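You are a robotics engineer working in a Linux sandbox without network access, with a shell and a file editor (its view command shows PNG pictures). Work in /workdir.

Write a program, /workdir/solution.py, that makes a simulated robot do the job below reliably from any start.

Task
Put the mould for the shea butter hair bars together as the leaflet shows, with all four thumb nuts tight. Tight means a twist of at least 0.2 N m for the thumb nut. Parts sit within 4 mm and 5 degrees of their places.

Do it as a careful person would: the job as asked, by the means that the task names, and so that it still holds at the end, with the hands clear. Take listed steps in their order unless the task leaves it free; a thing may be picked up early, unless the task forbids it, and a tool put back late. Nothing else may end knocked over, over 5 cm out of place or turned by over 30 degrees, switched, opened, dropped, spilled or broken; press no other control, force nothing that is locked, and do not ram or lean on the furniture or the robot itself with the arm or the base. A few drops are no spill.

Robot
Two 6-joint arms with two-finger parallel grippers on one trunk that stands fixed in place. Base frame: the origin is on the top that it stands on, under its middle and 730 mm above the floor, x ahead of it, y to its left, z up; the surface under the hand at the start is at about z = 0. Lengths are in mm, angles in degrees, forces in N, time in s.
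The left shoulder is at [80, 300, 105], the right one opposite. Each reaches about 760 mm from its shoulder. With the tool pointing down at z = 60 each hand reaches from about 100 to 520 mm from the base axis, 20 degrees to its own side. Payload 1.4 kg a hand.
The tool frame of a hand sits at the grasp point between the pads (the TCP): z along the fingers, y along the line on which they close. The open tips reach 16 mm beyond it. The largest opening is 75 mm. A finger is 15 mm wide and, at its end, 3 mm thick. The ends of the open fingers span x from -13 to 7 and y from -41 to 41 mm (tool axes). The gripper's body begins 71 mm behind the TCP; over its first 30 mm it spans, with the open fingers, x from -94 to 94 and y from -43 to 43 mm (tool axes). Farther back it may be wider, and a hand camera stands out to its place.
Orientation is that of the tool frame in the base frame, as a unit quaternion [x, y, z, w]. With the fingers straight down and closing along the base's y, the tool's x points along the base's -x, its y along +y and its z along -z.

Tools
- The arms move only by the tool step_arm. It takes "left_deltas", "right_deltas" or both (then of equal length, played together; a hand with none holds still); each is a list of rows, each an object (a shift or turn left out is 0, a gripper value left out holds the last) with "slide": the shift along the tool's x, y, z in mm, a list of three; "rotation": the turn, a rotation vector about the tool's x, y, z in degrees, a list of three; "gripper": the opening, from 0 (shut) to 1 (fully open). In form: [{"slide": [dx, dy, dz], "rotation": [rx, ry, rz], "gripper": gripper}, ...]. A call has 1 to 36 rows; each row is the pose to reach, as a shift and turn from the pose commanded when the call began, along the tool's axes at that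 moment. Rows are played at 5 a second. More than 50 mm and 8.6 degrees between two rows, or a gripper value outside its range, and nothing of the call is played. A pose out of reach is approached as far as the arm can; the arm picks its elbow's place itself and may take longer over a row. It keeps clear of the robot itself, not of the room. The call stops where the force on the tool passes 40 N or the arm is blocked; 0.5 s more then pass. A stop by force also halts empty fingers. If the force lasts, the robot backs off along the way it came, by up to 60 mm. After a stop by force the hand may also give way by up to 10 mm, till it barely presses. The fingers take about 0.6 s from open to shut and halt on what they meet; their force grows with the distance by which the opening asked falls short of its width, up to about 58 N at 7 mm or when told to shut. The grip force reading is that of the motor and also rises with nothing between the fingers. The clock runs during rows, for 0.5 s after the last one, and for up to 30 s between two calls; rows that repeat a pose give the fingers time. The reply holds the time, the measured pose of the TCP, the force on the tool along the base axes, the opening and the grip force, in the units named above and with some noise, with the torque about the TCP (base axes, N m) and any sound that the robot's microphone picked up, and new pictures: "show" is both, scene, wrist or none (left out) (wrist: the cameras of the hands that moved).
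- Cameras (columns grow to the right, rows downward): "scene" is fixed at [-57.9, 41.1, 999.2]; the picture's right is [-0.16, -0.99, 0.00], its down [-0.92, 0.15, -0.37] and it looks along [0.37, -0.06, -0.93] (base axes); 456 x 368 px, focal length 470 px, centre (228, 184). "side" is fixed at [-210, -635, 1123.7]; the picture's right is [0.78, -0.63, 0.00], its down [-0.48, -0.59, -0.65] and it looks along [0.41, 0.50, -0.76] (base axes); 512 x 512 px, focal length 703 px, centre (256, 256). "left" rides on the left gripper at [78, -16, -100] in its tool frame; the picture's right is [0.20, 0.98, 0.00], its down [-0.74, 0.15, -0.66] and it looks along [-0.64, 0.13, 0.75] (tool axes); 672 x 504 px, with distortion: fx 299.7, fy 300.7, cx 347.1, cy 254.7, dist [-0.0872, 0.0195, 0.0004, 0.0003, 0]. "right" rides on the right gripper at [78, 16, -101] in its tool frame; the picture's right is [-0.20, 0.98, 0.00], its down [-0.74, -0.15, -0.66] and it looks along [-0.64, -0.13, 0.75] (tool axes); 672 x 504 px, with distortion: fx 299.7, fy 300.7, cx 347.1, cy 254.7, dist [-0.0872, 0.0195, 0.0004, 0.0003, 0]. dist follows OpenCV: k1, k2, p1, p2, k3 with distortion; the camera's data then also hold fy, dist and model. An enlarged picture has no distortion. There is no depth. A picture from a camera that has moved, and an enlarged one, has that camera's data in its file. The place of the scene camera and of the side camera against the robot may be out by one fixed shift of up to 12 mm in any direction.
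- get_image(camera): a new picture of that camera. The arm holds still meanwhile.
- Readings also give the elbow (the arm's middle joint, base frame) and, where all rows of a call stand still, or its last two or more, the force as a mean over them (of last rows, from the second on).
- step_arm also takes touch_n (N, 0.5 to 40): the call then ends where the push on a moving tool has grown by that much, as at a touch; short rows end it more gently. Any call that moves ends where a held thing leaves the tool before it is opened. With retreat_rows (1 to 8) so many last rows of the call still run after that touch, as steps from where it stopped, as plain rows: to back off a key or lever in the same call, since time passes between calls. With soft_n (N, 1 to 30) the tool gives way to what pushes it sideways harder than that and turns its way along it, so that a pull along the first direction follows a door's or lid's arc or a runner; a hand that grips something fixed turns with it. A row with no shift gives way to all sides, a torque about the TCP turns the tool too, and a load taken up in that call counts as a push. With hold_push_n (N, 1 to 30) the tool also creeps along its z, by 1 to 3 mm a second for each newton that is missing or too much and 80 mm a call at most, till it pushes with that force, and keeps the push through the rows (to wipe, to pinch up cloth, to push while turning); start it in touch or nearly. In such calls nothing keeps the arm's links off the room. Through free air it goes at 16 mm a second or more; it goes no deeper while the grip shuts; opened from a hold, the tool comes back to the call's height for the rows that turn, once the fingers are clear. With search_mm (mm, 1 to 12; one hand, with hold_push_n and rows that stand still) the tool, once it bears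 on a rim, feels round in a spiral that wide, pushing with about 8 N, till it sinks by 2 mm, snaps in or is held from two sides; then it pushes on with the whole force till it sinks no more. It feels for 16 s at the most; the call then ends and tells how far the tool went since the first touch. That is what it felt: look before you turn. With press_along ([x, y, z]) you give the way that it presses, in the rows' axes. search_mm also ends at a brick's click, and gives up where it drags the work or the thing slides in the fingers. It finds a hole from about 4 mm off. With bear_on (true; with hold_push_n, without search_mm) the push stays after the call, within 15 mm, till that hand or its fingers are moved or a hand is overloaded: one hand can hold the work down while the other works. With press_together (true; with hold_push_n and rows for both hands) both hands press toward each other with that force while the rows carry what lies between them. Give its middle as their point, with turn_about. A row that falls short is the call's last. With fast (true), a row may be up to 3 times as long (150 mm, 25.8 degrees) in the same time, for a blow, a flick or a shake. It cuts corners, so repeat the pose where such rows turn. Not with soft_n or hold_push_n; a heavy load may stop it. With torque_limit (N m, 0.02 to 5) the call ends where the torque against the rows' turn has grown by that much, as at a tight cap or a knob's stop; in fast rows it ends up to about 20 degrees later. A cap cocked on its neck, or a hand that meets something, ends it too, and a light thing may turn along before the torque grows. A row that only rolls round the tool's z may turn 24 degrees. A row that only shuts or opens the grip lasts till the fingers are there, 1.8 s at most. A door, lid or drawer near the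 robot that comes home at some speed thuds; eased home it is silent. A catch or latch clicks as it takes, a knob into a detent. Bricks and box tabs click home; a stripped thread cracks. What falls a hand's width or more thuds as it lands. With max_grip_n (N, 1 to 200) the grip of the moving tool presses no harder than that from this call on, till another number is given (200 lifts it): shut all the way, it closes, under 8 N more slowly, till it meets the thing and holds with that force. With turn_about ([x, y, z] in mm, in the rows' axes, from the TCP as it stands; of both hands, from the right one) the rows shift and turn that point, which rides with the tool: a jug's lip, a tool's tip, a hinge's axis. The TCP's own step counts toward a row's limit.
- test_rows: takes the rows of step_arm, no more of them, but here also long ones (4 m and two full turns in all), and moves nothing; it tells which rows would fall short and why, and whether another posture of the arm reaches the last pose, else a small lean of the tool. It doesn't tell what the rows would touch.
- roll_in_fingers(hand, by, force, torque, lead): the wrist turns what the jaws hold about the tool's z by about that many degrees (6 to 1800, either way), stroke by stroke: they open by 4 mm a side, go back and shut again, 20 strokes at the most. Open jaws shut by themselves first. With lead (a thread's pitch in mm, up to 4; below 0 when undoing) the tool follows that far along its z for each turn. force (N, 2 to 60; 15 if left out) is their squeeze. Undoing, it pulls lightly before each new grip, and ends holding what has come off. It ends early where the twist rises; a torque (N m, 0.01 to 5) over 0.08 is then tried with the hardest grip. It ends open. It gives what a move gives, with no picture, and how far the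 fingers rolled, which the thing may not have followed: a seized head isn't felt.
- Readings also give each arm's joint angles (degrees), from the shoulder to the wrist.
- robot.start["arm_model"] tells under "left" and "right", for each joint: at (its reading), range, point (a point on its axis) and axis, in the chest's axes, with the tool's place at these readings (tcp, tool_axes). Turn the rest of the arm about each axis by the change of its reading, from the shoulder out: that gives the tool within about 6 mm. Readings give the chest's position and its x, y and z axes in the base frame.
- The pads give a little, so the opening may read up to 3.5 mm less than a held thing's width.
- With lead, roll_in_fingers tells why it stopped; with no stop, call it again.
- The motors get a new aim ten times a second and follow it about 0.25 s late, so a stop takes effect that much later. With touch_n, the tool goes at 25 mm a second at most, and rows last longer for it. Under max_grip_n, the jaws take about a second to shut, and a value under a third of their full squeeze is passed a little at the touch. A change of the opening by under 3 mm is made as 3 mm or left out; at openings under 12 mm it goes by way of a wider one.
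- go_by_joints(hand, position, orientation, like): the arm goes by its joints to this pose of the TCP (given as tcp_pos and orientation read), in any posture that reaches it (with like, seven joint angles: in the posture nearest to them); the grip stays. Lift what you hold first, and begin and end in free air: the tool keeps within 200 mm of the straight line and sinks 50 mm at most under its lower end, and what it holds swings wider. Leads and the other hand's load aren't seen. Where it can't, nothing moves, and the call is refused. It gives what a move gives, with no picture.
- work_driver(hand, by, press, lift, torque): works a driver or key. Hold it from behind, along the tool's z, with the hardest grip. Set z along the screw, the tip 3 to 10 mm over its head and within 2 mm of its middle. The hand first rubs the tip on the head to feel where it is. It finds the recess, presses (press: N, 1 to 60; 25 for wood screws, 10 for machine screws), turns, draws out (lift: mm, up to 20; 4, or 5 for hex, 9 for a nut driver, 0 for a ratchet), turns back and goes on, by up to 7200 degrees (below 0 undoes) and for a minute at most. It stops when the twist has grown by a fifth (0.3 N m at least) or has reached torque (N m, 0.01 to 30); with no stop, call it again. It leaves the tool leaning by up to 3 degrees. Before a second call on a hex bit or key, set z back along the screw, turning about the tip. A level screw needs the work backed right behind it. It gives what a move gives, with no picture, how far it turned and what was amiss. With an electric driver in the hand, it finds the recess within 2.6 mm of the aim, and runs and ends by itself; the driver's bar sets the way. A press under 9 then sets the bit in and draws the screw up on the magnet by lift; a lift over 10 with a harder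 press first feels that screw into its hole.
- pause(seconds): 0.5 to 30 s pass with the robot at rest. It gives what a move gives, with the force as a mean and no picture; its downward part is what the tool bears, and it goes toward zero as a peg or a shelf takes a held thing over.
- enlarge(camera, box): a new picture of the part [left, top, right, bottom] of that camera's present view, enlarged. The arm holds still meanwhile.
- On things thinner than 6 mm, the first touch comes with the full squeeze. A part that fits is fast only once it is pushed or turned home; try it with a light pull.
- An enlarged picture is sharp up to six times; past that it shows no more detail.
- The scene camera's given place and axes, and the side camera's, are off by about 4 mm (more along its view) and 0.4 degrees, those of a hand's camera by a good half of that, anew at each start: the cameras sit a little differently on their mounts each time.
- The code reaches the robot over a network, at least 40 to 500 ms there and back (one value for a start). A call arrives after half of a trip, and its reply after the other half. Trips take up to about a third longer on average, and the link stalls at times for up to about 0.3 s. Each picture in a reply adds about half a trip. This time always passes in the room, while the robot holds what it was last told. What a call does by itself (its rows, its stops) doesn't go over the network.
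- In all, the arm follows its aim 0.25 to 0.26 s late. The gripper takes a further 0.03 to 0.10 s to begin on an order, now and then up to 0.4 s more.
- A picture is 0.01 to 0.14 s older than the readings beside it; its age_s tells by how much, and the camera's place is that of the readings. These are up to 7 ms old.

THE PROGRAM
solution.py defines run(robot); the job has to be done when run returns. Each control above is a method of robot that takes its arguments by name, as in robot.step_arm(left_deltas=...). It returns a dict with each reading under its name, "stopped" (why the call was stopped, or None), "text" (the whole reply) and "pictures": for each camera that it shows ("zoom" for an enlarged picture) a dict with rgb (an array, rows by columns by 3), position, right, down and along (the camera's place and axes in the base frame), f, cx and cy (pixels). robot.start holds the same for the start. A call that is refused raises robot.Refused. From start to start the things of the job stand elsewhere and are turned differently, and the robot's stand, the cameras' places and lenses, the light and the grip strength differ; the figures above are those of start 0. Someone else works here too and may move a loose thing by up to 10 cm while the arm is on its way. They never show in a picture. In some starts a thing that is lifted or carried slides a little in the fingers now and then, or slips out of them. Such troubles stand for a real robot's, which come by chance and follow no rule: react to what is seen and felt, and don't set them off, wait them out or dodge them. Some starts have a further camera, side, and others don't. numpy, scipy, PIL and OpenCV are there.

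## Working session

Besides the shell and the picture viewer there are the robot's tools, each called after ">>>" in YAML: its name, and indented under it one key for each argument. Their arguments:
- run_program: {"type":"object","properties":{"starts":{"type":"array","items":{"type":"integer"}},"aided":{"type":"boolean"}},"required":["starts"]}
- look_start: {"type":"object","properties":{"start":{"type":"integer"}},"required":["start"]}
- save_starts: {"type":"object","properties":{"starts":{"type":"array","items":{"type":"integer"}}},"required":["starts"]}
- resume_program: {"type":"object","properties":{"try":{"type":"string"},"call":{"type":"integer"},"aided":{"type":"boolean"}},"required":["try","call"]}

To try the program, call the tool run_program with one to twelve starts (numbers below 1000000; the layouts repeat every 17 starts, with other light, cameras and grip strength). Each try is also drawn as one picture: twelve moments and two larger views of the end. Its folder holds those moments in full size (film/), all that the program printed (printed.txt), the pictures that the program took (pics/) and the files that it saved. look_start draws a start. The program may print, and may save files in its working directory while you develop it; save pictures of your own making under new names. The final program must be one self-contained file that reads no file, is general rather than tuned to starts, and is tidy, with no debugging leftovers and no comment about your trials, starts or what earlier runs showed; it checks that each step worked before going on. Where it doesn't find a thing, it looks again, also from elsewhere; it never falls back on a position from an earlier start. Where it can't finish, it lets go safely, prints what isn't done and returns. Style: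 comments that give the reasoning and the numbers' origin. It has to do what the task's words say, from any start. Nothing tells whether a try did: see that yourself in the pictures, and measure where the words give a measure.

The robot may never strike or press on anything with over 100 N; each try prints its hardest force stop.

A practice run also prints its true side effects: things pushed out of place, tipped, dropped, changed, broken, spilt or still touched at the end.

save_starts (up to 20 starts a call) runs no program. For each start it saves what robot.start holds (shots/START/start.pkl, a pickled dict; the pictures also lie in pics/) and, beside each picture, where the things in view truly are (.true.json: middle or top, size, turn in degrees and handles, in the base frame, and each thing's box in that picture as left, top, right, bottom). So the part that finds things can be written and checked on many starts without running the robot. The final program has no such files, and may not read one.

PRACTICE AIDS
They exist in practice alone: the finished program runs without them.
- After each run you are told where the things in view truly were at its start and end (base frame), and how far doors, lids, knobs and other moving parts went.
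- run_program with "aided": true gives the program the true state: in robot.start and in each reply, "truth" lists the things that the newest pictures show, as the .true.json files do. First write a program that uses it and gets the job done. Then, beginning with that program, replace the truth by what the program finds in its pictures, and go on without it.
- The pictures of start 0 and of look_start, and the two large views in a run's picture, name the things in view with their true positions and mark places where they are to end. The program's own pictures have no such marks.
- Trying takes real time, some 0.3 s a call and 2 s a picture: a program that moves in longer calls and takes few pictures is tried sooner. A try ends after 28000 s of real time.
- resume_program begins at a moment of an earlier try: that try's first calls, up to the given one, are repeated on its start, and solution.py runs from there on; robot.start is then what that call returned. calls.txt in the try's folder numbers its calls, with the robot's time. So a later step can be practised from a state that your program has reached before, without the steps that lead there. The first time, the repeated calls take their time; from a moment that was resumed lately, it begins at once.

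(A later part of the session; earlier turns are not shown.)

View /workdir/v/m.png

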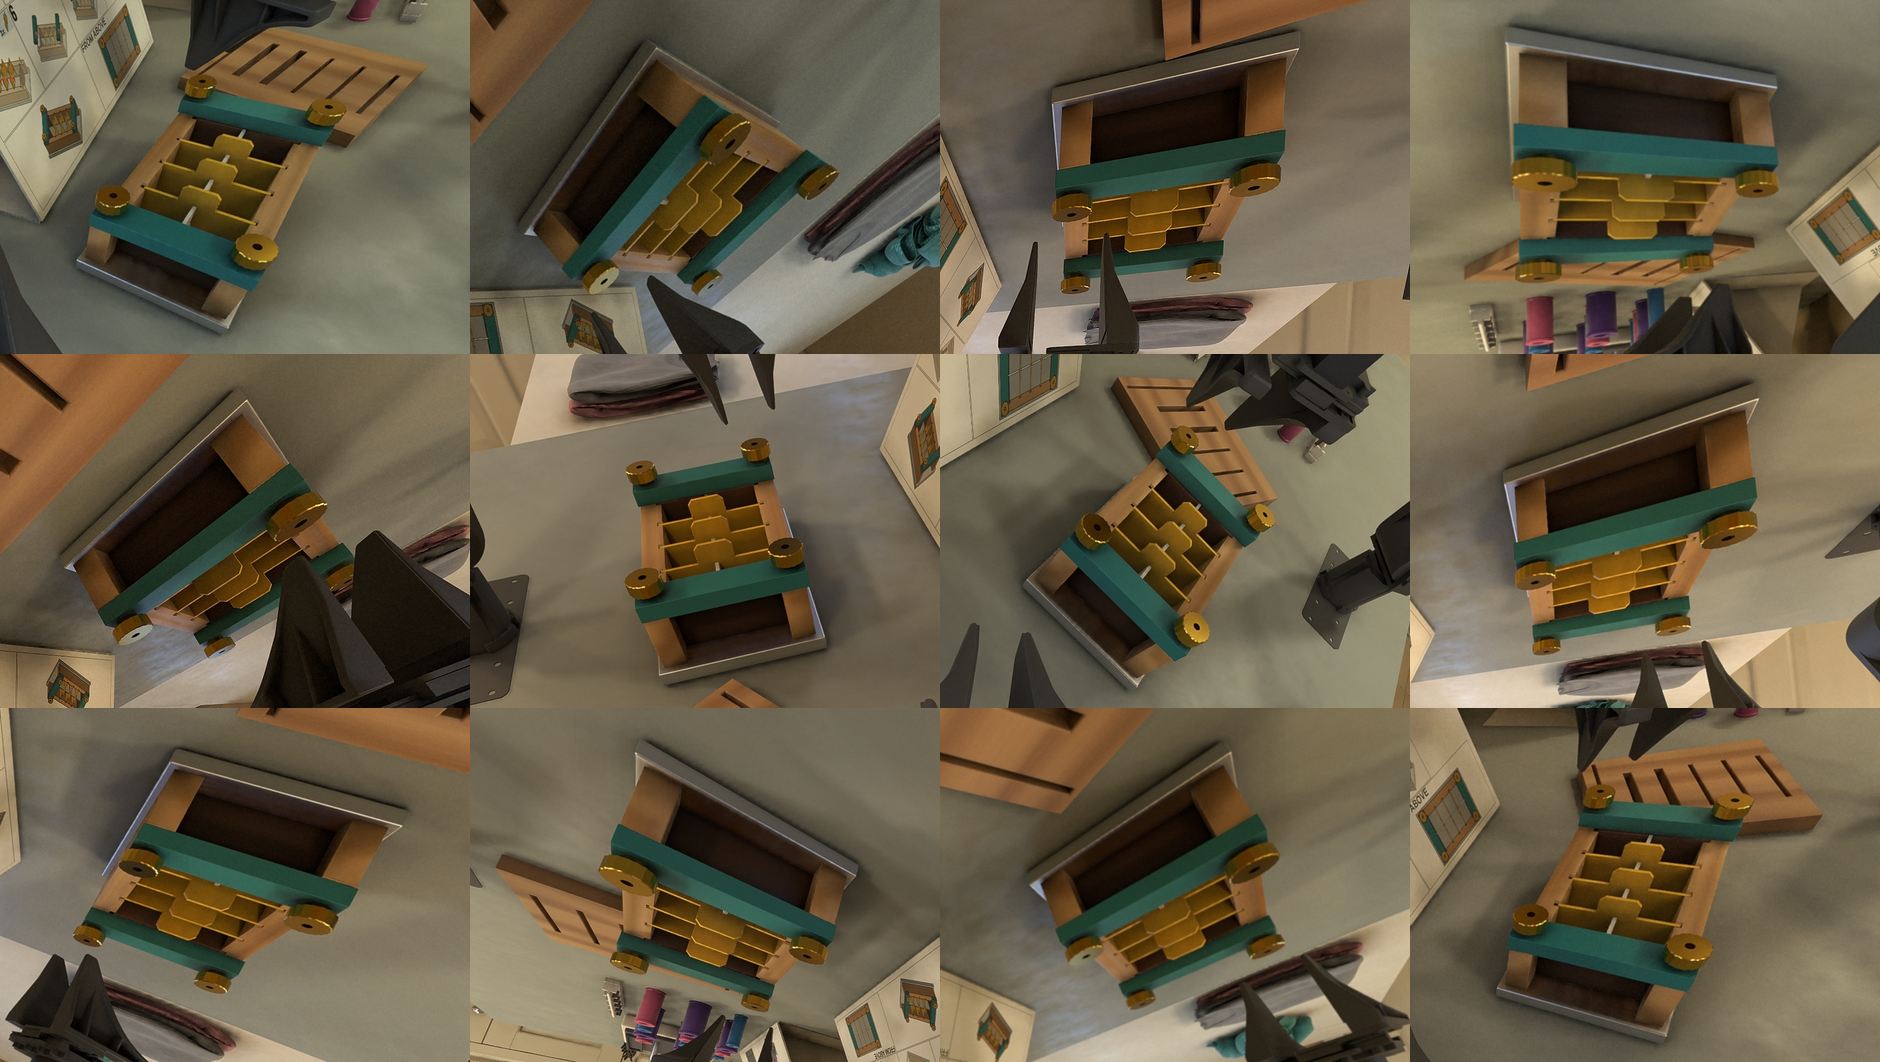

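>>> run_program:
  starts: [312,313,314,315,316,325,326,329,330,331,332,333]

```text
start 312: the program ran to its end; ended at 1661 s after 837 calls; force stops 0; side effects: none; picture: runs/026_start312/film.png
truly, at the start (base frame, mm): long mould wall middle [401.0, 394.0, 23.0], turned 2.0 degrees; mould end wall middle [260.0, -315.0, 28.0], turned -82.0 degrees; clamp bar middle [384.0, 293.0, 7.0], turned 5.0 degrees; long mould wall middle [108.0, -11.0, 23.0], turned 82.0 degrees; mould end wall middle [296.0, -310.0, 28.0], turned -82.0 degrees; clamp bar middle [418.0, 175.0, 7.0], turned 97.0 degrees; long divider middle [331.0, -305.0, 27.0], turned -82.0 degrees; cross divider middle [153.0, -329.0, 35.0], turned -82.0 degrees; cross divider middle [189.0, -324.0, 35.0], turned -82.0 degrees; cross divider middle [224.0, -319.0, 35.0], turned -82.0 degrees; thumb nut middle [124.0, 200.0, 8.0], turned 157.0 degrees; thumb nut middle [314.0, 206.0, 8.0], turned -114.0 degrees; thumb nut middle [233.0, 156.0, 8.0], turned -163.0 degrees; thumb nut middle [232.0, 355.0, 8.0], turned 41.0 degrees; slotted block middle [242.0, -317.0, 8.0], turned 8.0 degrees; small hair roller middle [385.0, -531.0, 31.0], turned -180.0 degrees
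truly, at the end (base frame, mm): long mould wall middle [356.0, -20.0, 36.0], turned -91.0 degrees; mould end wall middle [299.0, -103.0, 37.0], turned 178.0 degrees; clamp bar middle [303.0, 77.0, 66.0], turned 0.0 degrees; long mould wall middle [247.0, -18.0, 36.0], turned 89.0 degrees; mould end wall middle [301.0, 65.0, 37.0], turned -2.0 degrees; clamp bar middle [300.0, -115.0, 66.0], turned 179.0 degrees; long divider middle [300.0, -19.0, 36.0], turned 89.0 degrees; cross divider middle [301.0, 22.0, 44.0], turned 178.0 degrees; cross divider middle [300.0, -19.0, 44.0], turned 178.0 degrees; cross divider middle [299.0, -60.0, 44.0], turned -2.0 degrees; thumb nut middle [355.0, -117.0, 80.0], turned 30.0 degrees; thumb nut middle [358.0, 77.0, 80.0], turned -49.0 degrees; thumb nut middle [246.0, -115.0, 80.0], turned 146.0 degrees; thumb nut middle [248.0, 79.0, 80.0], turned 41.0 degrees; slotted block middle [242.0, -317.0, 8.0], turned 8.0 degrees; large hair roller middle [319.0, -531.0, 31.0], turned -180.0 degrees
the thumb nut is not where it was; trying again
the mould is together and its four nuts are tight

start 313: the program ran to its end; ended at 1630 s after 819 calls; force stops 0; side effects: none; picture: runs/026_start313/film.png
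truly, at the start (base frame, mm): long mould wall middle [351.0, 190.0, 23.0], turned -96.0 degrees; mould end wall middle [341.0, -318.0, 28.0], turned -88.0 degrees; clamp bar middle [78.0, 128.0, 7.0], turned -121.0 degrees; long mould wall middle [401.0, 195.0, 23.0], turned 90.0 degrees; mould end wall middle [377.0, -316.0, 28.0], turned -88.0 degrees; clamp bar middle [190.0, 277.0, 7.0], turned -106.0 degrees; long divider middle [413.0, -315.0, 27.0], turned -88.0 degrees; cross divider middle [233.0, -322.0, 35.0], turned -88.0 degrees; cross divider middle [269.0, -320.0, 35.0], turned -88.0 degrees; cross divider middle [305.0, -319.0, 35.0], turned -88.0 degrees; thumb nut middle [502.0, 112.0, 8.0], turned 90.0 degrees; thumb nut middle [232.0, 118.0, 8.0], turned -175.0 degrees; thumb nut middle [144.0, -142.0, 8.0], turned 21.0 degrees; thumb nut middle [484.0, 197.0, 8.0], turned 144.0 degrees; slotted block middle [323.0, -318.0, 8.0], turned 2.0 degrees; leaflet middle [581.0, -137.0, 133.0], turned -87.0 degrees
truly, at the end (base frame, mm): long mould wall middle [358.0, -69.0, 36.0], turned -90.0 degrees; mould end wall middle [302.0, -153.0, 37.0], turned -179.0 degrees; clamp bar middle [303.0, 27.0, 66.0], turned 0.0 degrees; long mould wall middle [247.0, -70.0, 36.0], turned 90.0 degrees; mould end wall middle [301.0, 14.0, 37.0], turned 0.0 degrees; clamp bar middle [303.0, -167.0, 66.0], turned 0.0 degrees; long divider middle [302.0, -70.0, 36.0], turned 90.0 degrees; cross divider middle [301.0, -70.0, 44.0], turned 1.0 degrees; cross divider middle [302.0, -29.0, 44.0], turned 1.0 degrees; cross divider middle [302.0, -111.0, 44.0], turned 0.0 degrees; thumb nut middle [247.0, 28.0, 80.0], turned 54.0 degrees; thumb nut middle [357.0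, -166.0, 80.0], turned 103.0 degrees; thumb nut middle [247.0, -166.0, 80.0], turned 39.0 degrees; thumb nut middle [357.0, 28.0, 80.0], turned -165.0 degrees; slotted block middle [323.0, -318.0, 8.0], turned 2.0 degrees; large hair roller middle [319.0, -581.0, 31.0], turned -180.0 degrees
the right arm stopped: it fell short; trying again
the thumb nut is not where it was; trying again
the mould is together and its four nuts are tight

start 314: the program ran to its end; ended at 1485 s after 803 calls; force stops 0; side effects: none; picture: runs/026_start314/film.png
truly, at the start (base frame, mm): long mould wall middle [354.0, 129.0, 23.0], turned -95.0 degrees; mould end wall middle [303.0, -425.0, 28.0], turned -104.0 degrees; clamp bar middle [283.0, 83.0, 7.0], turned 84.0 degrees; long mould wall middle [403.0, 193.0, 23.0], turned 91.0 degrees; mould end wall middle [338.0, -433.0, 28.0], turned -104.0 degrees; clamp bar middle [134.0, 106.0, 7.0], turned -20.0 degrees; long divider middle [373.0, -442.0, 27.0], turned -104.0 degrees; cross divider middle [199.0, -399.0, 35.0], turned -104.0 degrees; cross divider middle [234.0, -408.0, 35.0], turned -104.0 degrees; cross divider middle [268.0, -416.0, 35.0], turned -104.0 degrees; thumb nut middle [189.0, 7.0, 8.0], turned 100.0 degrees; thumb nut middle [519.0, 208.0, 8.0], turned 4.0 degrees; thumb nut middle [343.0, 291.0, 8.0], turned 62.0 degrees; thumb nut middle [134.0, 31.0, 8.0], turned 120.0 degrees; medium hair roller middle [253.0, -631.0, 31.0], turned -180.0 degrees; slotted block middle [286.0, -420.0, 8.0], turned -14.0 degrees
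truly, at the end (base frame, mm): long mould wall middle [356.0, -122.0, 37.0], turned -91.0 degrees; mould end wall middle [299.0, -205.0, 36.0], turned 179.0 degrees; clamp bar middle [304.0, -24.0, 66.0], turned 180.0 degrees; long mould wall middle [246.0, -121.0, 36.0], turned 89.0 degrees; mould end wall middle [302.0, -38.0, 37.0], turned 0.0 degrees; clamp bar middle [302.0, -218.0, 66.0], turned -1.0 degrees; long divider middle [300.0, -121.0, 36.0], turned 89.0 degrees; cross divider middle [299.0, -162.0, 44.0], turned -1.0 degrees; cross divider middle [300.0, -121.0, 44.0], turned -1.0 degrees; cross divider middle [301.0, -80.0, 44.0], turned -1.0 degrees; thumb nut middle [246.0, -217.0, 80.0], turned 127.0 degrees; thumb nut middle [358.0, -24.0, 86.0], turned -40.0 degrees; thumb nut middle [248.0, -23.0, 80.0], turned 87.0 degrees; thumb nut middle [356.0, -218.0, 80.0], turned 134.0 degrees; slotted block middle [286.0, -420.0, 8.0], turned -13.0 degrees; large hair roller middle [319.0, -631.0, 31.0], turned -180.0 degrees
the left arm stopped: stopped in row 9 (left hand): the held thing left the tool; the commanded pose is now the measured one; trying again
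the thumb nut has left the left hand
the left arm stopped: stopped in row 13 (left hand): the held thing left the tool; the commanded pose is now the measured one; trying again
the thumb nut has left the left hand
the left arm stopped: stopped in row 12 (left hand): the held thing left the tool; the commanded pose is now the measured one; trying again
the thumb nut has left the left hand
out of the left arm's reach; trying again
out of the left arm's reach; trying again
out of the left arm's reach; trying again
out of the left arm's reach; trying again
out of the left arm's reach; trying again
out of the left arm's reach; trying again
out of the left arm's reach; trying again
out of the left arm's reach; trying again
out of the left arm's reach; trying again
out of the left arm's reach; trying again
out of the left arm's reach; trying again
out of the left arm's reach; trying again
out of the left arm's reach; trying again
too many troubles with the thumb nut
not done: 1 x thumb nut

start 315: the program ran to its end; ended at 1499 s after 762 calls; force stops 0; side effects: none; picture: runs/026_start315/film.png
truly, at the start (base frame, mm): long mould wall middle [195.0, 760.0, 23.0], turned 6.0 degrees; mould end wall middle [346.0, 5.0, 28.0], turned -86.0 degrees; clamp bar middle [384.0, 483.0, 7.0], turned 79.0 degrees; long mould wall middle [157.0, 422.0, 23.0], turned -103.0 degrees; mould end wall middle [382.0, 8.0, 28.0], turned -86.0 degrees; clamp bar middle [459.0, 496.0, 7.0], turned 96.0 degrees; long divider middle [418.0, 10.0, 27.0], turned -86.0 degrees; cross divider middle [238.0, -3.0, 35.0], turned -86.0 degrees; cross divider middle [274.0, 0.0, 35.0], turned -86.0 degrees; cross divider middle [310.0, 3.0, 35.0], turned -86.0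 degrees; thumb nut middle [243.0, 615.0, 8.0], turned 111.0 degrees; thumb nut middle [80.0, 508.0, 8.0], turned 164.0 degrees; thumb nut middle [143.0, 581.0, 8.0], turned -179.0 degrees; thumb nut middle [368.0, 599.0, 8.0], turned 108.0 degrees; large hair roller middle [385.0, -299.0, 31.0], turned 180.0 degrees; small hair roller middle [385.0, -231.0, 31.0], turned -180.0 degrees
truly, at the end (base frame, mm): long mould wall middle [355.0, 281.0, 36.0], turned -90.0 degrees; mould end wall middle [298.0, 197.0, 37.0], turned 180.0 degrees; clamp bar middle [300.0, 377.0, 66.0], turned 0.0 degrees; long mould wall middle [245.0, 281.0, 36.0], turned 90.0 degrees; mould end wall middle [299.0, 365.0, 37.0], turned 0.0 degrees; clamp bar middle [301.0, 183.0, 66.0], turned 0.0 degrees; long divider middle [299.0, 280.0, 36.0], turned -90.0 degrees; cross divider middle [299.0, 280.0, 44.0], turned 0.0 degrees; cross divider middle [299.0, 321.0, 44.0], turned 0.0 degrees; cross divider middle [299.0, 240.0, 44.0], turned 0.0 degrees; thumb nut middle [356.0, 377.0, 80.0], turned 149.0 degrees; thumb nut middle [246.0, 377.0, 80.0], turned -168.0 degrees; thumb nut middle [246.0, 183.0, 80.0], turned 160.0 degrees; thumb nut middle [356.0, 183.0, 80.0], turned 86.0 degrees; small hair roller middle [385.0, -231.0, 31.0], turned -180.0 degrees; large hair roller middle [385.0, -299.0, 31.0], turned 180.0 degrees
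the mould is together and its four nuts are tight

start 316: the program ran to its end; ended at 1656 s after 776 calls; force stops 0; side effects: none; picture: runs/026_start316/film.png
truly, at the start (base frame, mm): long mould wall middle [303.0, 250.0, 23.0], turned 76.0 degrees; mould end wall middle [268.0, -256.0, 28.0], turned -83.0 degrees; clamp bar middle [159.0, 374.0, 7.0], turned 108.0 degrees; long mould wall middle [375.0, 224.0, 23.0], turned 90.0 degrees; mould end wall middle [303.0, -251.0, 28.0], turned -83.0 degrees; clamp bar middle [486.0, 302.0, 7.0], turned -49.0 degrees; long divider middle [339.0, -247.0, 27.0], turned -83.0 degrees; cross divider middle [161.0, -269.0, 35.0], turned -83.0 degrees; cross divider middle [196.0, -265.0, 35.0], turned -83.0 degrees; cross divider middle [232.0, -260.0, 35.0], turned -83.0 degrees; thumb nut middle [213.0, 194.0, 8.0], turned 62.0 degrees; thumb nut middle [264.0, 392.0, 8.0], turned 179.0 degrees; thumb nut middle [182.0, 107.0, 8.0], turned -23.0 degrees; thumb nut middle [392.0, 387.0, 8.0], turned -143.0 degrees; slotted block middle [250.0, -258.0, 8.0], turned 7.0 degrees; leaflet middle [553.0, -93.0, 133.0], turned -88.0 degrees
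truly, at the end (base frame, mm): long mould wall middle [356.0, -19.0, 36.0], turned -89.0 degrees; mould end wall middle [300.0, 64.0, 37.0], turned 0.0 degrees; clamp bar middle [302.0, -116.0, 66.0], turned -180.0 degrees; long mould wall middle [246.0, -20.0, 36.0], turned 90.0 degrees; mould end wall middle [301.0, -104.0, 37.0], turned -180.0 degrees; clamp bar middle [300.0, 78.0, 66.0], turned 0.0 degrees; long divider middle [300.0, -20.0, 36.0], turned -90.0 degrees; cross divider middle [300.0, 21.0, 44.0], turned 0.0 degrees; cross divider middle [300.0, -19.0, 44.0], turned 0.0 degrees; cross divider middle [300.0, -60.0, 44.0], turned -180.0 degrees; thumb nut middle [246.0, 78.0, 80.0], turned 111.0 degrees; thumb nut middle [355.0, 78.0, 80.0], turned -157.0 degrees; thumb nut middle [356.0, -116.0, 80.0], turned -4.0 degrees; thumb nut middle [246.0, -116.0, 80.0], turned 122.0 degrees; slotted block middle [250.0, -258.0, 8.0], turned 7.0 degrees; large hair roller middle [319.0, -531.0, 31.0], turned -180.0 degrees
the mould is together and its four nuts are tight

start 325: the program ran to its end; ended at 1556 s after 810 calls; force stops 0; side effects: none; picture: runs/026_start325/film.png
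truly, at the start (base frame, mm): long mould wall middle [446.0, 715.0, 23.0], turned 81.0 degrees; mould end wall middle [257.0, 99.0, 28.0], turned -92.0 degrees; clamp bar middle [192.0, 757.0, 7.0], turned 161.0 degrees; long mould wall middle [185.0, 592.0, 23.0], turned -1.0 degrees; mould end wall middle [293.0, 98.0, 28.0], turned -92.0 degrees; clamp bar middle [141.0, 522.0, 7.0], turned 165.0 degrees; long divider middle [329.0, 97.0, 27.0], turned -92.0 degrees; cross divider middle [149.0, 102.0, 35.0], turned -92.0 degrees; cross divider middle [185.0, 101.0, 35.0], turned -92.0 degrees; cross divider middle [221.0, 100.0, 35.0], turned -92.0 degrees; thumb nut middle [185.0, 391.0, 8.0], turned -126.0 degrees; thumb nut middle [16.0, 736.0, 8.0], turned -3.0 degrees; thumb nut middle [374.0, 693.0, 8.0], turned 116.0 degrees; thumb nut middle [296.0, 812.0, 8.0], turned -65.0 degrees; medium hair roller middle [385.0, -267.0, 31.0], turned -180.0 degrees; small hair roller middle [385.0, -335.0, 31.0], turned -180.0 degrees
truly, at the end (base frame, mm): long mould wall middle [244.0, 382.0, 36.0], turned 89.0 degrees; mould end wall middle [299.0, 465.0, 37.0], turned -1.0 degrees; clamp bar middle [297.0, 284.0, 66.0], turned -1.0 degrees; long mould wall middle [354.0, 380.0, 36.0], turned -91.0 degrees; mould end wall middle [296.0, 297.0, 37.0], turned 179.0 degrees; clamp bar middle [301.0, 476.0, 66.0], turned 179.0 degrees; long divider middle [298.0, 381.0, 36.0], turned 89.0 degrees; cross divider middle [298.0, 381.0, 44.0], turned -1.0 degrees; cross divider middle [297.0, 340.0, 44.0], turned -1.0 degrees; cross divider middle [299.0, 421.0, 44.0], turned -1.0 degrees; thumb nut middle [243.0, 284.0, 80.0], turned -146.0 degrees; thumb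 nut middle [353.0, 282.0, 80.0], turned -38.0 degrees; thumb nut middle [246.0, 478.0, 80.0], turned -56.0 degrees; thumb nut middle [356.0, 476.0, 80.0], turned 26.0 degrees; mould base middle [300.0, 380.0, 40.0], turned -91.0 degrees; leaflet middle [535.0, -290.0, 133.0], turned -90.0 degrees
the mould is together and its four nuts are tight

start 326: the program ran to its end; ended at 1982 s after 1124 calls; force stops 0; side effects: none; picture: runs/026_start326/film.png
truly, at the start (base frame, mm): long mould wall middle [399.0, 153.0, 23.0], turned -95.0 degrees; mould end wall middle [260.0, -358.0, 28.0], turned -85.0 degrees; clamp bar middle [121.0, -146.0, 7.0], turned 167.0 degrees; long mould wall middle [469.0, 149.0, 23.0], turned -84.0 degrees; mould end wall middle [296.0, -355.0, 28.0], turned -85.0 degrees; clamp bar middle [157.0, 83.0, 7.0], turned 81.0 degrees; long divider middle [332.0, -351.0, 27.0], turned -85.0 degrees; cross divider middle [152.0, -368.0, 35.0], turned -85.0 degrees; cross divider middle [188.0, -365.0, 35.0], turned -85.0 degrees; cross divider middle [224.0, -361.0, 35.0], turned -85.0 degrees; thumb nut middle [420.0, -39.0, 8.0], turned -169.0 degrees; thumb nut middle [260.0, 183.0, 8.0], turned -11.0 degrees; thumb nut middle [324.0, 128.0, 8.0], turned -89.0 degrees; thumb nut middle [265.0, 88.0, 8.0], turned 133.0 degrees; leaflet middle [584.0, -223.0, 133.0], turned -86.0 degrees; slotted block middle [242.0, -360.0, 8.0], turned 5.0 degrees
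truly, at the end (base frame, mm): long mould wall middle [245.0, -120.0, 36.0], turned 89.0 degrees; mould end wall middle [299.0, -205.0, 37.0], turned 179.0 degrees; clamp bar middle [299.0, -218.0, 66.0], turned 179.0 degrees; long mould wall middle [357.0, -122.0, 36.0], turned -90.0 degrees; mould end wall middle [302.0, -37.0, 37.0], turned -1.0 degrees; clamp bar middle [302.0, -24.0, 66.0], turned 179.0 degrees; long divider middle [301.0, -121.0, 36.0], turned 89.0 degrees; cross divider middle [302.0, -80.0, 44.0], turned -1.0 degrees; cross divider middle [300.0, -121.0, 44.0], turned -1.0 degrees; cross divider middle [300.0, -162.0, 44.0], turned -1.0 degrees; thumb nut middle [245.0, -217.0, 80.0], turned -9.0 degrees; thumb nut middle [247.0, -23.0, 80.0], turned 26.0 degrees; thumb nut middle [355.0, -218.0, 80.0], turned -97.0 degrees; thumb nut middle [357.0, -24.0, 80.0], turned 5.0 degrees; large hair roller middle [319.0, -631.0, 31.0], turned -180.0 degrees; small hair roller middle [385.0, -631.0, 31.0], turned -180.0 degrees
the long does not go in; trying again
the long does not go in; trying again
the mould is together and its four nuts are tight

start 329: the program ran to its end; ended at 1840 s after 825 calls; force stops 0; side effects: none; picture: runs/026_start329/film.png
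truly, at the start (base frame, mm): long mould wall middle [401.0, 394.0, 23.0], turned 2.0 degrees; mould end wall middle [260.0, -315.0, 28.0], turned -82.0 degrees; clamp bar middle [384.0, 293.0, 7.0], turned 5.0 degrees; long mould wall middle [108.0, -11.0, 23.0], turned 82.0 degrees; mould end wall middle [296.0, -310.0, 28.0], turned -82.0 degrees; clamp bar middle [418.0, 175.0, 7.0], turned 97.0 degrees; long divider middle [331.0, -305.0, 27.0], turned -82.0 degrees; cross divider middle [153.0, -329.0, 35.0], turned -82.0 degrees; cross divider middle [189.0, -324.0, 35.0], turned -82.0 degrees; cross divider middle [224.0, -319.0, 35.0], turned -82.0 degrees; thumb nut middle [124.0, 200.0, 8.0], turned 157.0 degrees; thumb nut middle [314.0, 206.0, 8.0], turned -114.0 degrees; thumb nut middle [233.0, 156.0, 8.0], turned -163.0 degrees; thumb nut middle [232.0, 355.0, 8.0], turned 41.0 degrees; slotted block middle [242.0, -317.0, 8.0], turned 8.0 degrees; small hair roller middle [385.0, -531.0, 31.0], turned -180.0 degrees
truly, at the end (base frame, mm): long mould wall middle [357.0, -19.0, 36.0], turned -90.0 degrees; mould end wall middle [300.0, -103.0, 37.0], turned -180.0 degrees; clamp bar middle [304.0, 78.0, 66.0], turned -1.0 degrees; long mould wall middle [246.0, -19.0, 36.0], turned 89.0 degrees; mould end wall middle [302.0, 65.0, 37.0], turned 0.0 degrees; clamp bar middle [301.0, -117.0, 66.0], turned 179.0 degrees; long divider middle [301.0, -20.0, 36.0], turned 89.0 degrees; cross divider middle [301.0, 21.0, 44.0], turned -180.0 degrees; cross divider middle [300.0, -60.0, 44.0], turned 0.0 degrees; cross divider middle [301.0, -20.0, 44.0], turned 0.0 degrees; thumb nut middle [356.0, -117.0, 80.0], turned 136.0 degrees; thumb nut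 middle [248.0, 78.0, 80.0], turned -59.0 degrees; thumb nut middle [246.0, -116.0, 80.0], turned 162.0 degrees; thumb nut middle [358.0, 77.0, 80.0], turned 46.0 degrees; slotted block middle [242.0, -317.0, 8.0], turned 8.0 degrees; small hair roller middle [385.0, -531.0, 31.0], turned -180.0 degrees
the mould is together and its four nuts are tight

start 330: the program ran to its end; ended at 1591 s after 762 calls; force stops 0; side effects: none; picture: runs/026_start330/film.png
truly, at the start (base frame, mm): long mould wall middle [351.0, 190.0, 23.0], turned -96.0 degrees; mould end wall middle [341.0, -318.0, 28.0], turned -88.0 degrees; clamp bar middle [78.0, 128.0, 7.0], turned -121.0 degrees; long mould wall middle [401.0, 195.0, 23.0], turned 90.0 degrees; mould end wall middle [377.0, -316.0, 28.0], turned -88.0 degrees; clamp bar middle [190.0, 277.0, 7.0], turned -106.0 degrees; long divider middle [413.0, -315.0, 27.0], turned -88.0 degrees; cross divider middle [233.0, -322.0, 35.0], turned -88.0 degrees; cross divider middle [269.0, -320.0, 35.0], turned -88.0 degrees; cross divider middle [305.0, -319.0, 35.0], turned -88.0 degrees; thumb nut middle [502.0, 112.0, 8.0], turned 90.0 degrees; thumb nut middle [232.0, 118.0, 8.0], turned -175.0 degrees; thumb nut middle [144.0, -142.0, 8.0], turned 21.0 degrees; thumb nut middle [484.0, 197.0, 8.0], turned 144.0 degrees; slotted block middle [323.0, -318.0, 8.0], turned 2.0 degrees; leaflet middle [581.0, -137.0, 133.0], turned -87.0 degrees
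truly, at the end (base frame, mm): long mould wall middle [357.0, -70.0, 36.0], turned -90.0 degrees; mould end wall middle [299.0, -154.0, 37.0], turned 179.0 degrees; clamp bar middle [303.0, 27.0, 66.0], turned -1.0 degrees; long mould wall middle [246.0, -69.0, 36.0], turned 90.0 degrees; mould end wall middle [301.0, 14.0, 37.0], turned -1.0 degrees; clamp bar middle [301.0, -167.0, 66.0], turned 0.0 degrees; long divider middle [300.0, -70.0, 36.0], turned 89.0 degrees; cross divider middle [301.0, -70.0, 44.0], turned -1.0 degrees; cross divider middle [300.0, -111.0, 44.0], turned -1.0 degrees; cross divider middle [301.0, -30.0, 44.0], turned -1.0 degrees; thumb nut middle [247.0, 28.0, 80.0], turned 22.0 degrees; thumb nut middle [246.0, -166.0, 80.0], turned 141.0 degrees; thumb nut middle [356.0, -167.0, 80.0], turned 28.0 degrees; thumb nut middle [357.0, 27.0, 80.0], turned -172.0 degrees; slotted block middle [323.0, -318.0, 8.0], turned 2.0 degrees; small hair roller middle [385.0, -581.0, 31.0], turned -180.0 degrees
the mould is together and its four nuts are tight

start 331: the program ran to its end; ended at 1996 s after 1005 calls; force stops 0; side effects: none; picture: runs/026_start331/film.png
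truly, at the start (base frame, mm): long mould wall middle [354.0, 129.0, 23.0], turned -95.0 degrees; mould end wall middle [303.0, -425.0, 28.0], turned -104.0 degrees; clamp bar middle [283.0, 83.0, 7.0], turned 84.0 degrees; long mould wall middle [403.0, 193.0, 23.0], turned 91.0 degrees; mould end wall middle [338.0, -433.0, 28.0], turned -104.0 degrees; clamp bar middle [134.0, 106.0, 7.0], turned -20.0 degrees; long divider middle [373.0, -442.0, 27.0], turned -104.0 degrees; cross divider middle [199.0, -399.0, 35.0], turned -104.0 degrees; cross divider middle [234.0, -408.0, 35.0], turned -104.0 degrees; cross divider middle [268.0, -416.0, 35.0], turned -104.0 degrees; thumb nut middle [189.0, 7.0, 8.0], turned 100.0 degrees; thumb nut middle [519.0, 208.0, 8.0], turned 4.0 degrees; thumb nut middle [343.0, 291.0, 8.0], turned 62.0 degrees; thumb nut middle [134.0, 31.0, 8.0], turned 120.0 degrees; medium hair roller middle [253.0, -631.0, 31.0], turned -180.0 degrees; slotted block middle [286.0, -420.0, 8.0], turned -14.0 degrees
truly, at the end (base frame, mm): long mould wall middle [358.0, -121.0, 36.0], turned -92.0 degrees; mould end wall middle [299.0, -203.0, 37.0], turned 179.0 degrees; clamp bar middle [307.0, -22.0, 66.0], turned 178.0 degrees; long mould wall middle [248.0, -118.0, 37.0], turned 88.0 degrees; mould end wall middle [305.0, -35.0, 37.0], turned -1.0 degrees; clamp bar middle [300.0, -217.0, 66.0], turned 178.0 degrees; long divider middle [302.0, -119.0, 36.0], turned 88.0 degrees; cross divider middle [303.0, -119.0, 44.0], turned -2.0 degrees; cross divider middle [301.0, -160.0, 44.0], turned -2.0 degrees; cross divider middle [304.0, -79.0, 44.0], turned -2.0 degrees; thumb nut middle [246.0, -214.0, 80.0], turned 108.0 degrees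; thumb nut middle [362.0, -24.0, 80.0], turned 174.0 degrees; thumb nut middle [253.0, -20.0, 80.0], turned 86.0 degrees; thumb nut middle [356.0, -218.0, 80.0], turned 137.0 degrees; slotted block middle [286.0, -420.0, 8.0], turned -14.0 degrees; medium hair roller middle [253.0, -631.0, 31.0], turned -180.0 degrees
the mould is together and its four nuts are tight

start 332: the program ran to its end; ended at 994 s after 352 calls; force stops 0; side effects: none; picture: runs/026_start332/film.png
truly, at the start (base frame, mm): long mould wall middle [195.0, 760.0, 23.0], turned 6.0 degrees; mould end wall middle [346.0, 5.0, 28.0], turned -86.0 degrees; clamp bar middle [384.0, 483.0, 7.0], turned 79.0 degrees; long mould wall middle [157.0, 422.0, 23.0], turned -103.0 degrees; mould end wall middle [382.0, 8.0, 28.0], turned -86.0 degrees; clamp bar middle [459.0, 496.0, 7.0], turned 96.0 degrees; long divider middle [418.0, 10.0, 27.0], turned -86.0 degrees; cross divider middle [238.0, -3.0, 35.0], turned -86.0 degrees; cross divider middle [274.0, 0.0, 35.0], turned -86.0 degrees; cross divider middle [310.0, 3.0, 35.0], turned -86.0 degrees; thumb nut middle [243.0, 615.0, 8.0], turned 111.0 degrees; thumb nut middle [80.0, 508.0, 8.0], turned 164.0 degrees; thumb nut middle [143.0, 581.0, 8.0], turned -179.0 degrees; thumb nut middle [368.0, 599.0, 8.0], turned 108.0 degrees; large hair roller middle [385.0, -299.0, 31.0], turned 180.0 degrees; small hair roller middle [385.0, -231.0, 31.0], turned -180.0 degrees
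truly, at the end (base frame, mm): long mould wall middle [186.0, 802.0, -8.0], turned 0.0 degrees; mould end wall middle [346.0, 5.0, 28.0], turned -86.0 degrees; clamp bar middle [384.0, 483.0, 7.0], turned 79.0 degrees; long mould wall middle [245.0, 280.0, 37.0], turned 90.0 degrees; mould end wall middle [382.0, 8.0, 28.0], turned -86.0 degrees; clamp bar middle [459.0, 496.0, 7.0], turned 96.0 degrees; long divider middle [418.0, 10.0, 27.0], turned -86.0 degrees; cross divider middle [238.0, -3.0, 35.0], turned -86.0 degrees; cross divider middle [274.0, 0.0, 35.0], turned -86.0 degrees; cross divider middle [310.0, 3.0, 35.0], turned -86.0 degrees; thumb nut middle [243.0, 615.0, 8.0], turned 111.0 degrees; thumb nut middle [80.0, 508.0, 8.0], turned 164.0 degrees; thumb nut middle [143.0, 581.0, 8.0], turned -179.0 degrees; thumb nut middle [368.0, 599.0, 8.0], turned 108.0 degrees; large hair roller middle [319.0, -231.0, 31.0], turned -180.0 degrees; small hair roller middle [385.0, -231.0, 31.0], turned -180.0 degrees
the left arm stopped: stopped in row 5 (left hand): the held thing left the tool; the commanded pose is now the measured one; trying again
the long wall has left the left hand
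what looked like the long wall from afar is not it; trying again
what looked like the long wall from afar is not it; trying again
what looked like the long wall from afar is not it; trying again
what looked like the long wall from afar is not it; trying again
what looked like the long wall from afar is not it; trying again
not found: long wall
not done: 1 x long wall, 2 x end wall, 1 x long divider, 3 x cross divider, 2 x clamp bar, 4 x thumb nut

start 333: the program ran to its end; ended at 1549 s after 805 calls; force stops 0; side effects: none; picture: runs/026_start333/film.png
truly, at the start (base frame, mm): long mould wall middle [303.0, 250.0, 23.0], turned 76.0 degrees; mould end wall middle [268.0, -256.0, 28.0], turned -83.0 degrees; clamp bar middle [159.0, 374.0, 7.0], turned 108.0 degrees; long mould wall middle [375.0, 224.0, 23.0], turned 90.0 degrees; mould end wall middle [303.0, -251.0, 28.0], turned -83.0 degrees; clamp bar middle [486.0, 302.0, 7.0], turned -49.0 degrees; long divider middle [339.0, -247.0, 27.0], turned -83.0 degrees; cross divider middle [161.0, -269.0, 35.0], turned -83.0 degrees; cross divider middle [196.0, -265.0, 35.0], turned -83.0 degrees; cross divider middle [232.0, -260.0, 35.0], turned -83.0 degrees; thumb nut middle [213.0, 194.0, 8.0], turned 62.0 degrees; thumb nut middle [264.0, 392.0, 8.0], turned 179.0 degrees; thumb nut middle [182.0, 107.0, 8.0], turned -23.0 degrees; thumb nut middle [392.0, 387.0, 8.0], turned -143.0 degrees; slotted block middle [250.0, -258.0, 8.0], turned 7.0 degrees; leaflet middle [553.0, -93.0, 133.0], turned -88.0 degrees
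truly, at the end (base frame, mm): long mould wall middle [356.0, -20.0, 36.0], turned -90.0 degrees; mould end wall middle [303.0, 64.0, 37.0], turned 0.0 degrees; clamp bar middle [300.0, -117.0, 66.0], turned 180.0 degrees; long mould wall middle [247.0, -20.0, 36.0], turned 89.0 degrees; mould end wall middle [299.0, -103.0, 37.0], turned 180.0 degrees; clamp bar middle [302.0, 77.0, 66.0], turned -1.0 degrees; long divider middle [301.0, -20.0, 36.0], turned -92.0 degrees; cross divider middle [303.0, 20.0, 44.0], turned 0.0 degrees; cross divider middle [302.0, -20.0, 44.0], turned 0.0 degrees; cross divider middle [300.0, -60.0, 44.0], turned 180.0 degrees; thumb nut middle [357.0, 78.0, 80.0], turned 111.0 degrees; thumb nut middle [247.0, 78.0, 80.0], turned -171.0 degrees; thumb nut middle [246.0, -116.0, 80.0], turned 17.0 degrees; thumb nut middle [356.0, -116.0, 80.0], turned -165.0 degrees; large hair roller middle [319.0, -531.0, 31.0], turned -180.0 degrees; small hair roller middle [385.0, -531.0, 31.0], turned -180.0 degrees
the mould is together and its four nuts are tight
```

```bash
cd /workdir; ls; ls runs/026_start314 runs/026_start332; cat runs/026_start314/printed.txt; echo ------; cat runs/026_start332/printed.txt; wc -l src/*.py solution.py
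```

```text
__pycache__
a.txt
an1.py
an10.py
an11.py
an12.py
an13.py
an2.py
an3.py
an4.py
an5.py
an6.py
an7.py
an8.py
an9.py
b.txt
build.sh
bundle.py
bundle2.py
cand.py
chk.py
crop.py
dev_draw.py
dev_hand.py
dev_head.py
dev_search0.py
devlib.py
e1.py
e2.py
e3.py
e4.py
edit.py
ends.py
exp1.py
exp2.py
exp3.py
exp4.py
exp_base.py
final.sh
head.txt
layouts.pkl
locals.py
log11.pkl
m1.py
m2.py
mem.txt
mklay.py
monitor.sh
mont.py
names.py
old
p1.py
p2.py
p3.py
p4.py
p5.py
p6.py
p7.py
pics
plot.py
r_allow.py
r_drop.py
r_drop2.py
r_exp5.py
r_full.py
r_inj.py
r_mix.py
r_noside.py
r_nut.py
r_survey.py
replay.py
runs
shots
show.py
snaps
solution.py
src
start0
t1.py
t10.py
t11.py
t12.py
t13.py
t14.py
t15.py
t16.py
t17.py
t18.py
t19.py
t2.py
t20.py
t21.py
t22.py
t23.py
t24.py
t25.py
t26.py
t27.py
t28.py
t29.py
t3.py
t30.py
t31.py
t32.py
t33.py
t34.py
t35.py
t36.py
t37.py
t38.py
t39.py
t4.py
t5.py
t6.py
t7.py
t8.py
t9.py
tl.py
v
runs/026_start314:
calls.txt
film
film.png
pics
printed.txt
solution.py

runs/026_start332:
calls.txt
film
film.png
pics
printed.txt
solution.py
the left arm stopped: stopped in row 9 (left hand): the held thing left the tool; the commanded pose is now the measured one; trying again
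the thumb nut has left the left hand
the left arm stopped: stopped in row 13 (left hand): the held thing left the tool; the commanded pose is now the measured one; trying again
the thumb nut has left the left hand
the left arm stopped: stopped in row 12 (left hand): the held thing left the tool; the commanded pose is now the measured one; trying again
the thumb nut has left the left hand
out of the left arm's reach; trying again
out of the left arm's reach; trying again
out of the left arm's reach; trying again
out of the left arm's reach; trying again
out of the left arm's reach; trying again
out of the left arm's reach; trying again
out of the left arm's reach; trying again
out of the left arm's reach; trying again
out of the left arm's reach; trying again
out of the left arm's reach; trying again
out of the left arm's reach; trying again
out of the left arm's reach; trying again
out of the left arm's reach; trying again
too many troubles with the thumb nut
not done: 1 x thumb nut
------
the left arm stopped: stopped in row 5 (left hand): the held thing left the tool; the commanded pose is now the measured one; trying again
the long wall has left the left hand
what looked like the long wall from afar is not it; trying again
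what looked like the long wall from afar is not it; trying again
what looked like the long wall from afar is not it; trying again
what looked like the long wall from afar is not it; trying again
what looked like the long wall from afar is not it; trying again
not found: long wall
not done: 1 x long wall, 2 x end wall, 1 x long divider, 3 x cross divider, 2 x clamp bar, 4 x thumb nut
   166 src/a_geom.py
   217 src/b_shapes.py
   159 src/c_sight.py
   307 src/d_world.py
   328 src/e_arm.py
   208 src/f_find.py
   226 src/g_plan.py
   288 src/h_survey.py
   708 src/i_job.py
    12 src/j_run.py
  2586 solution.py
  5205 total
```

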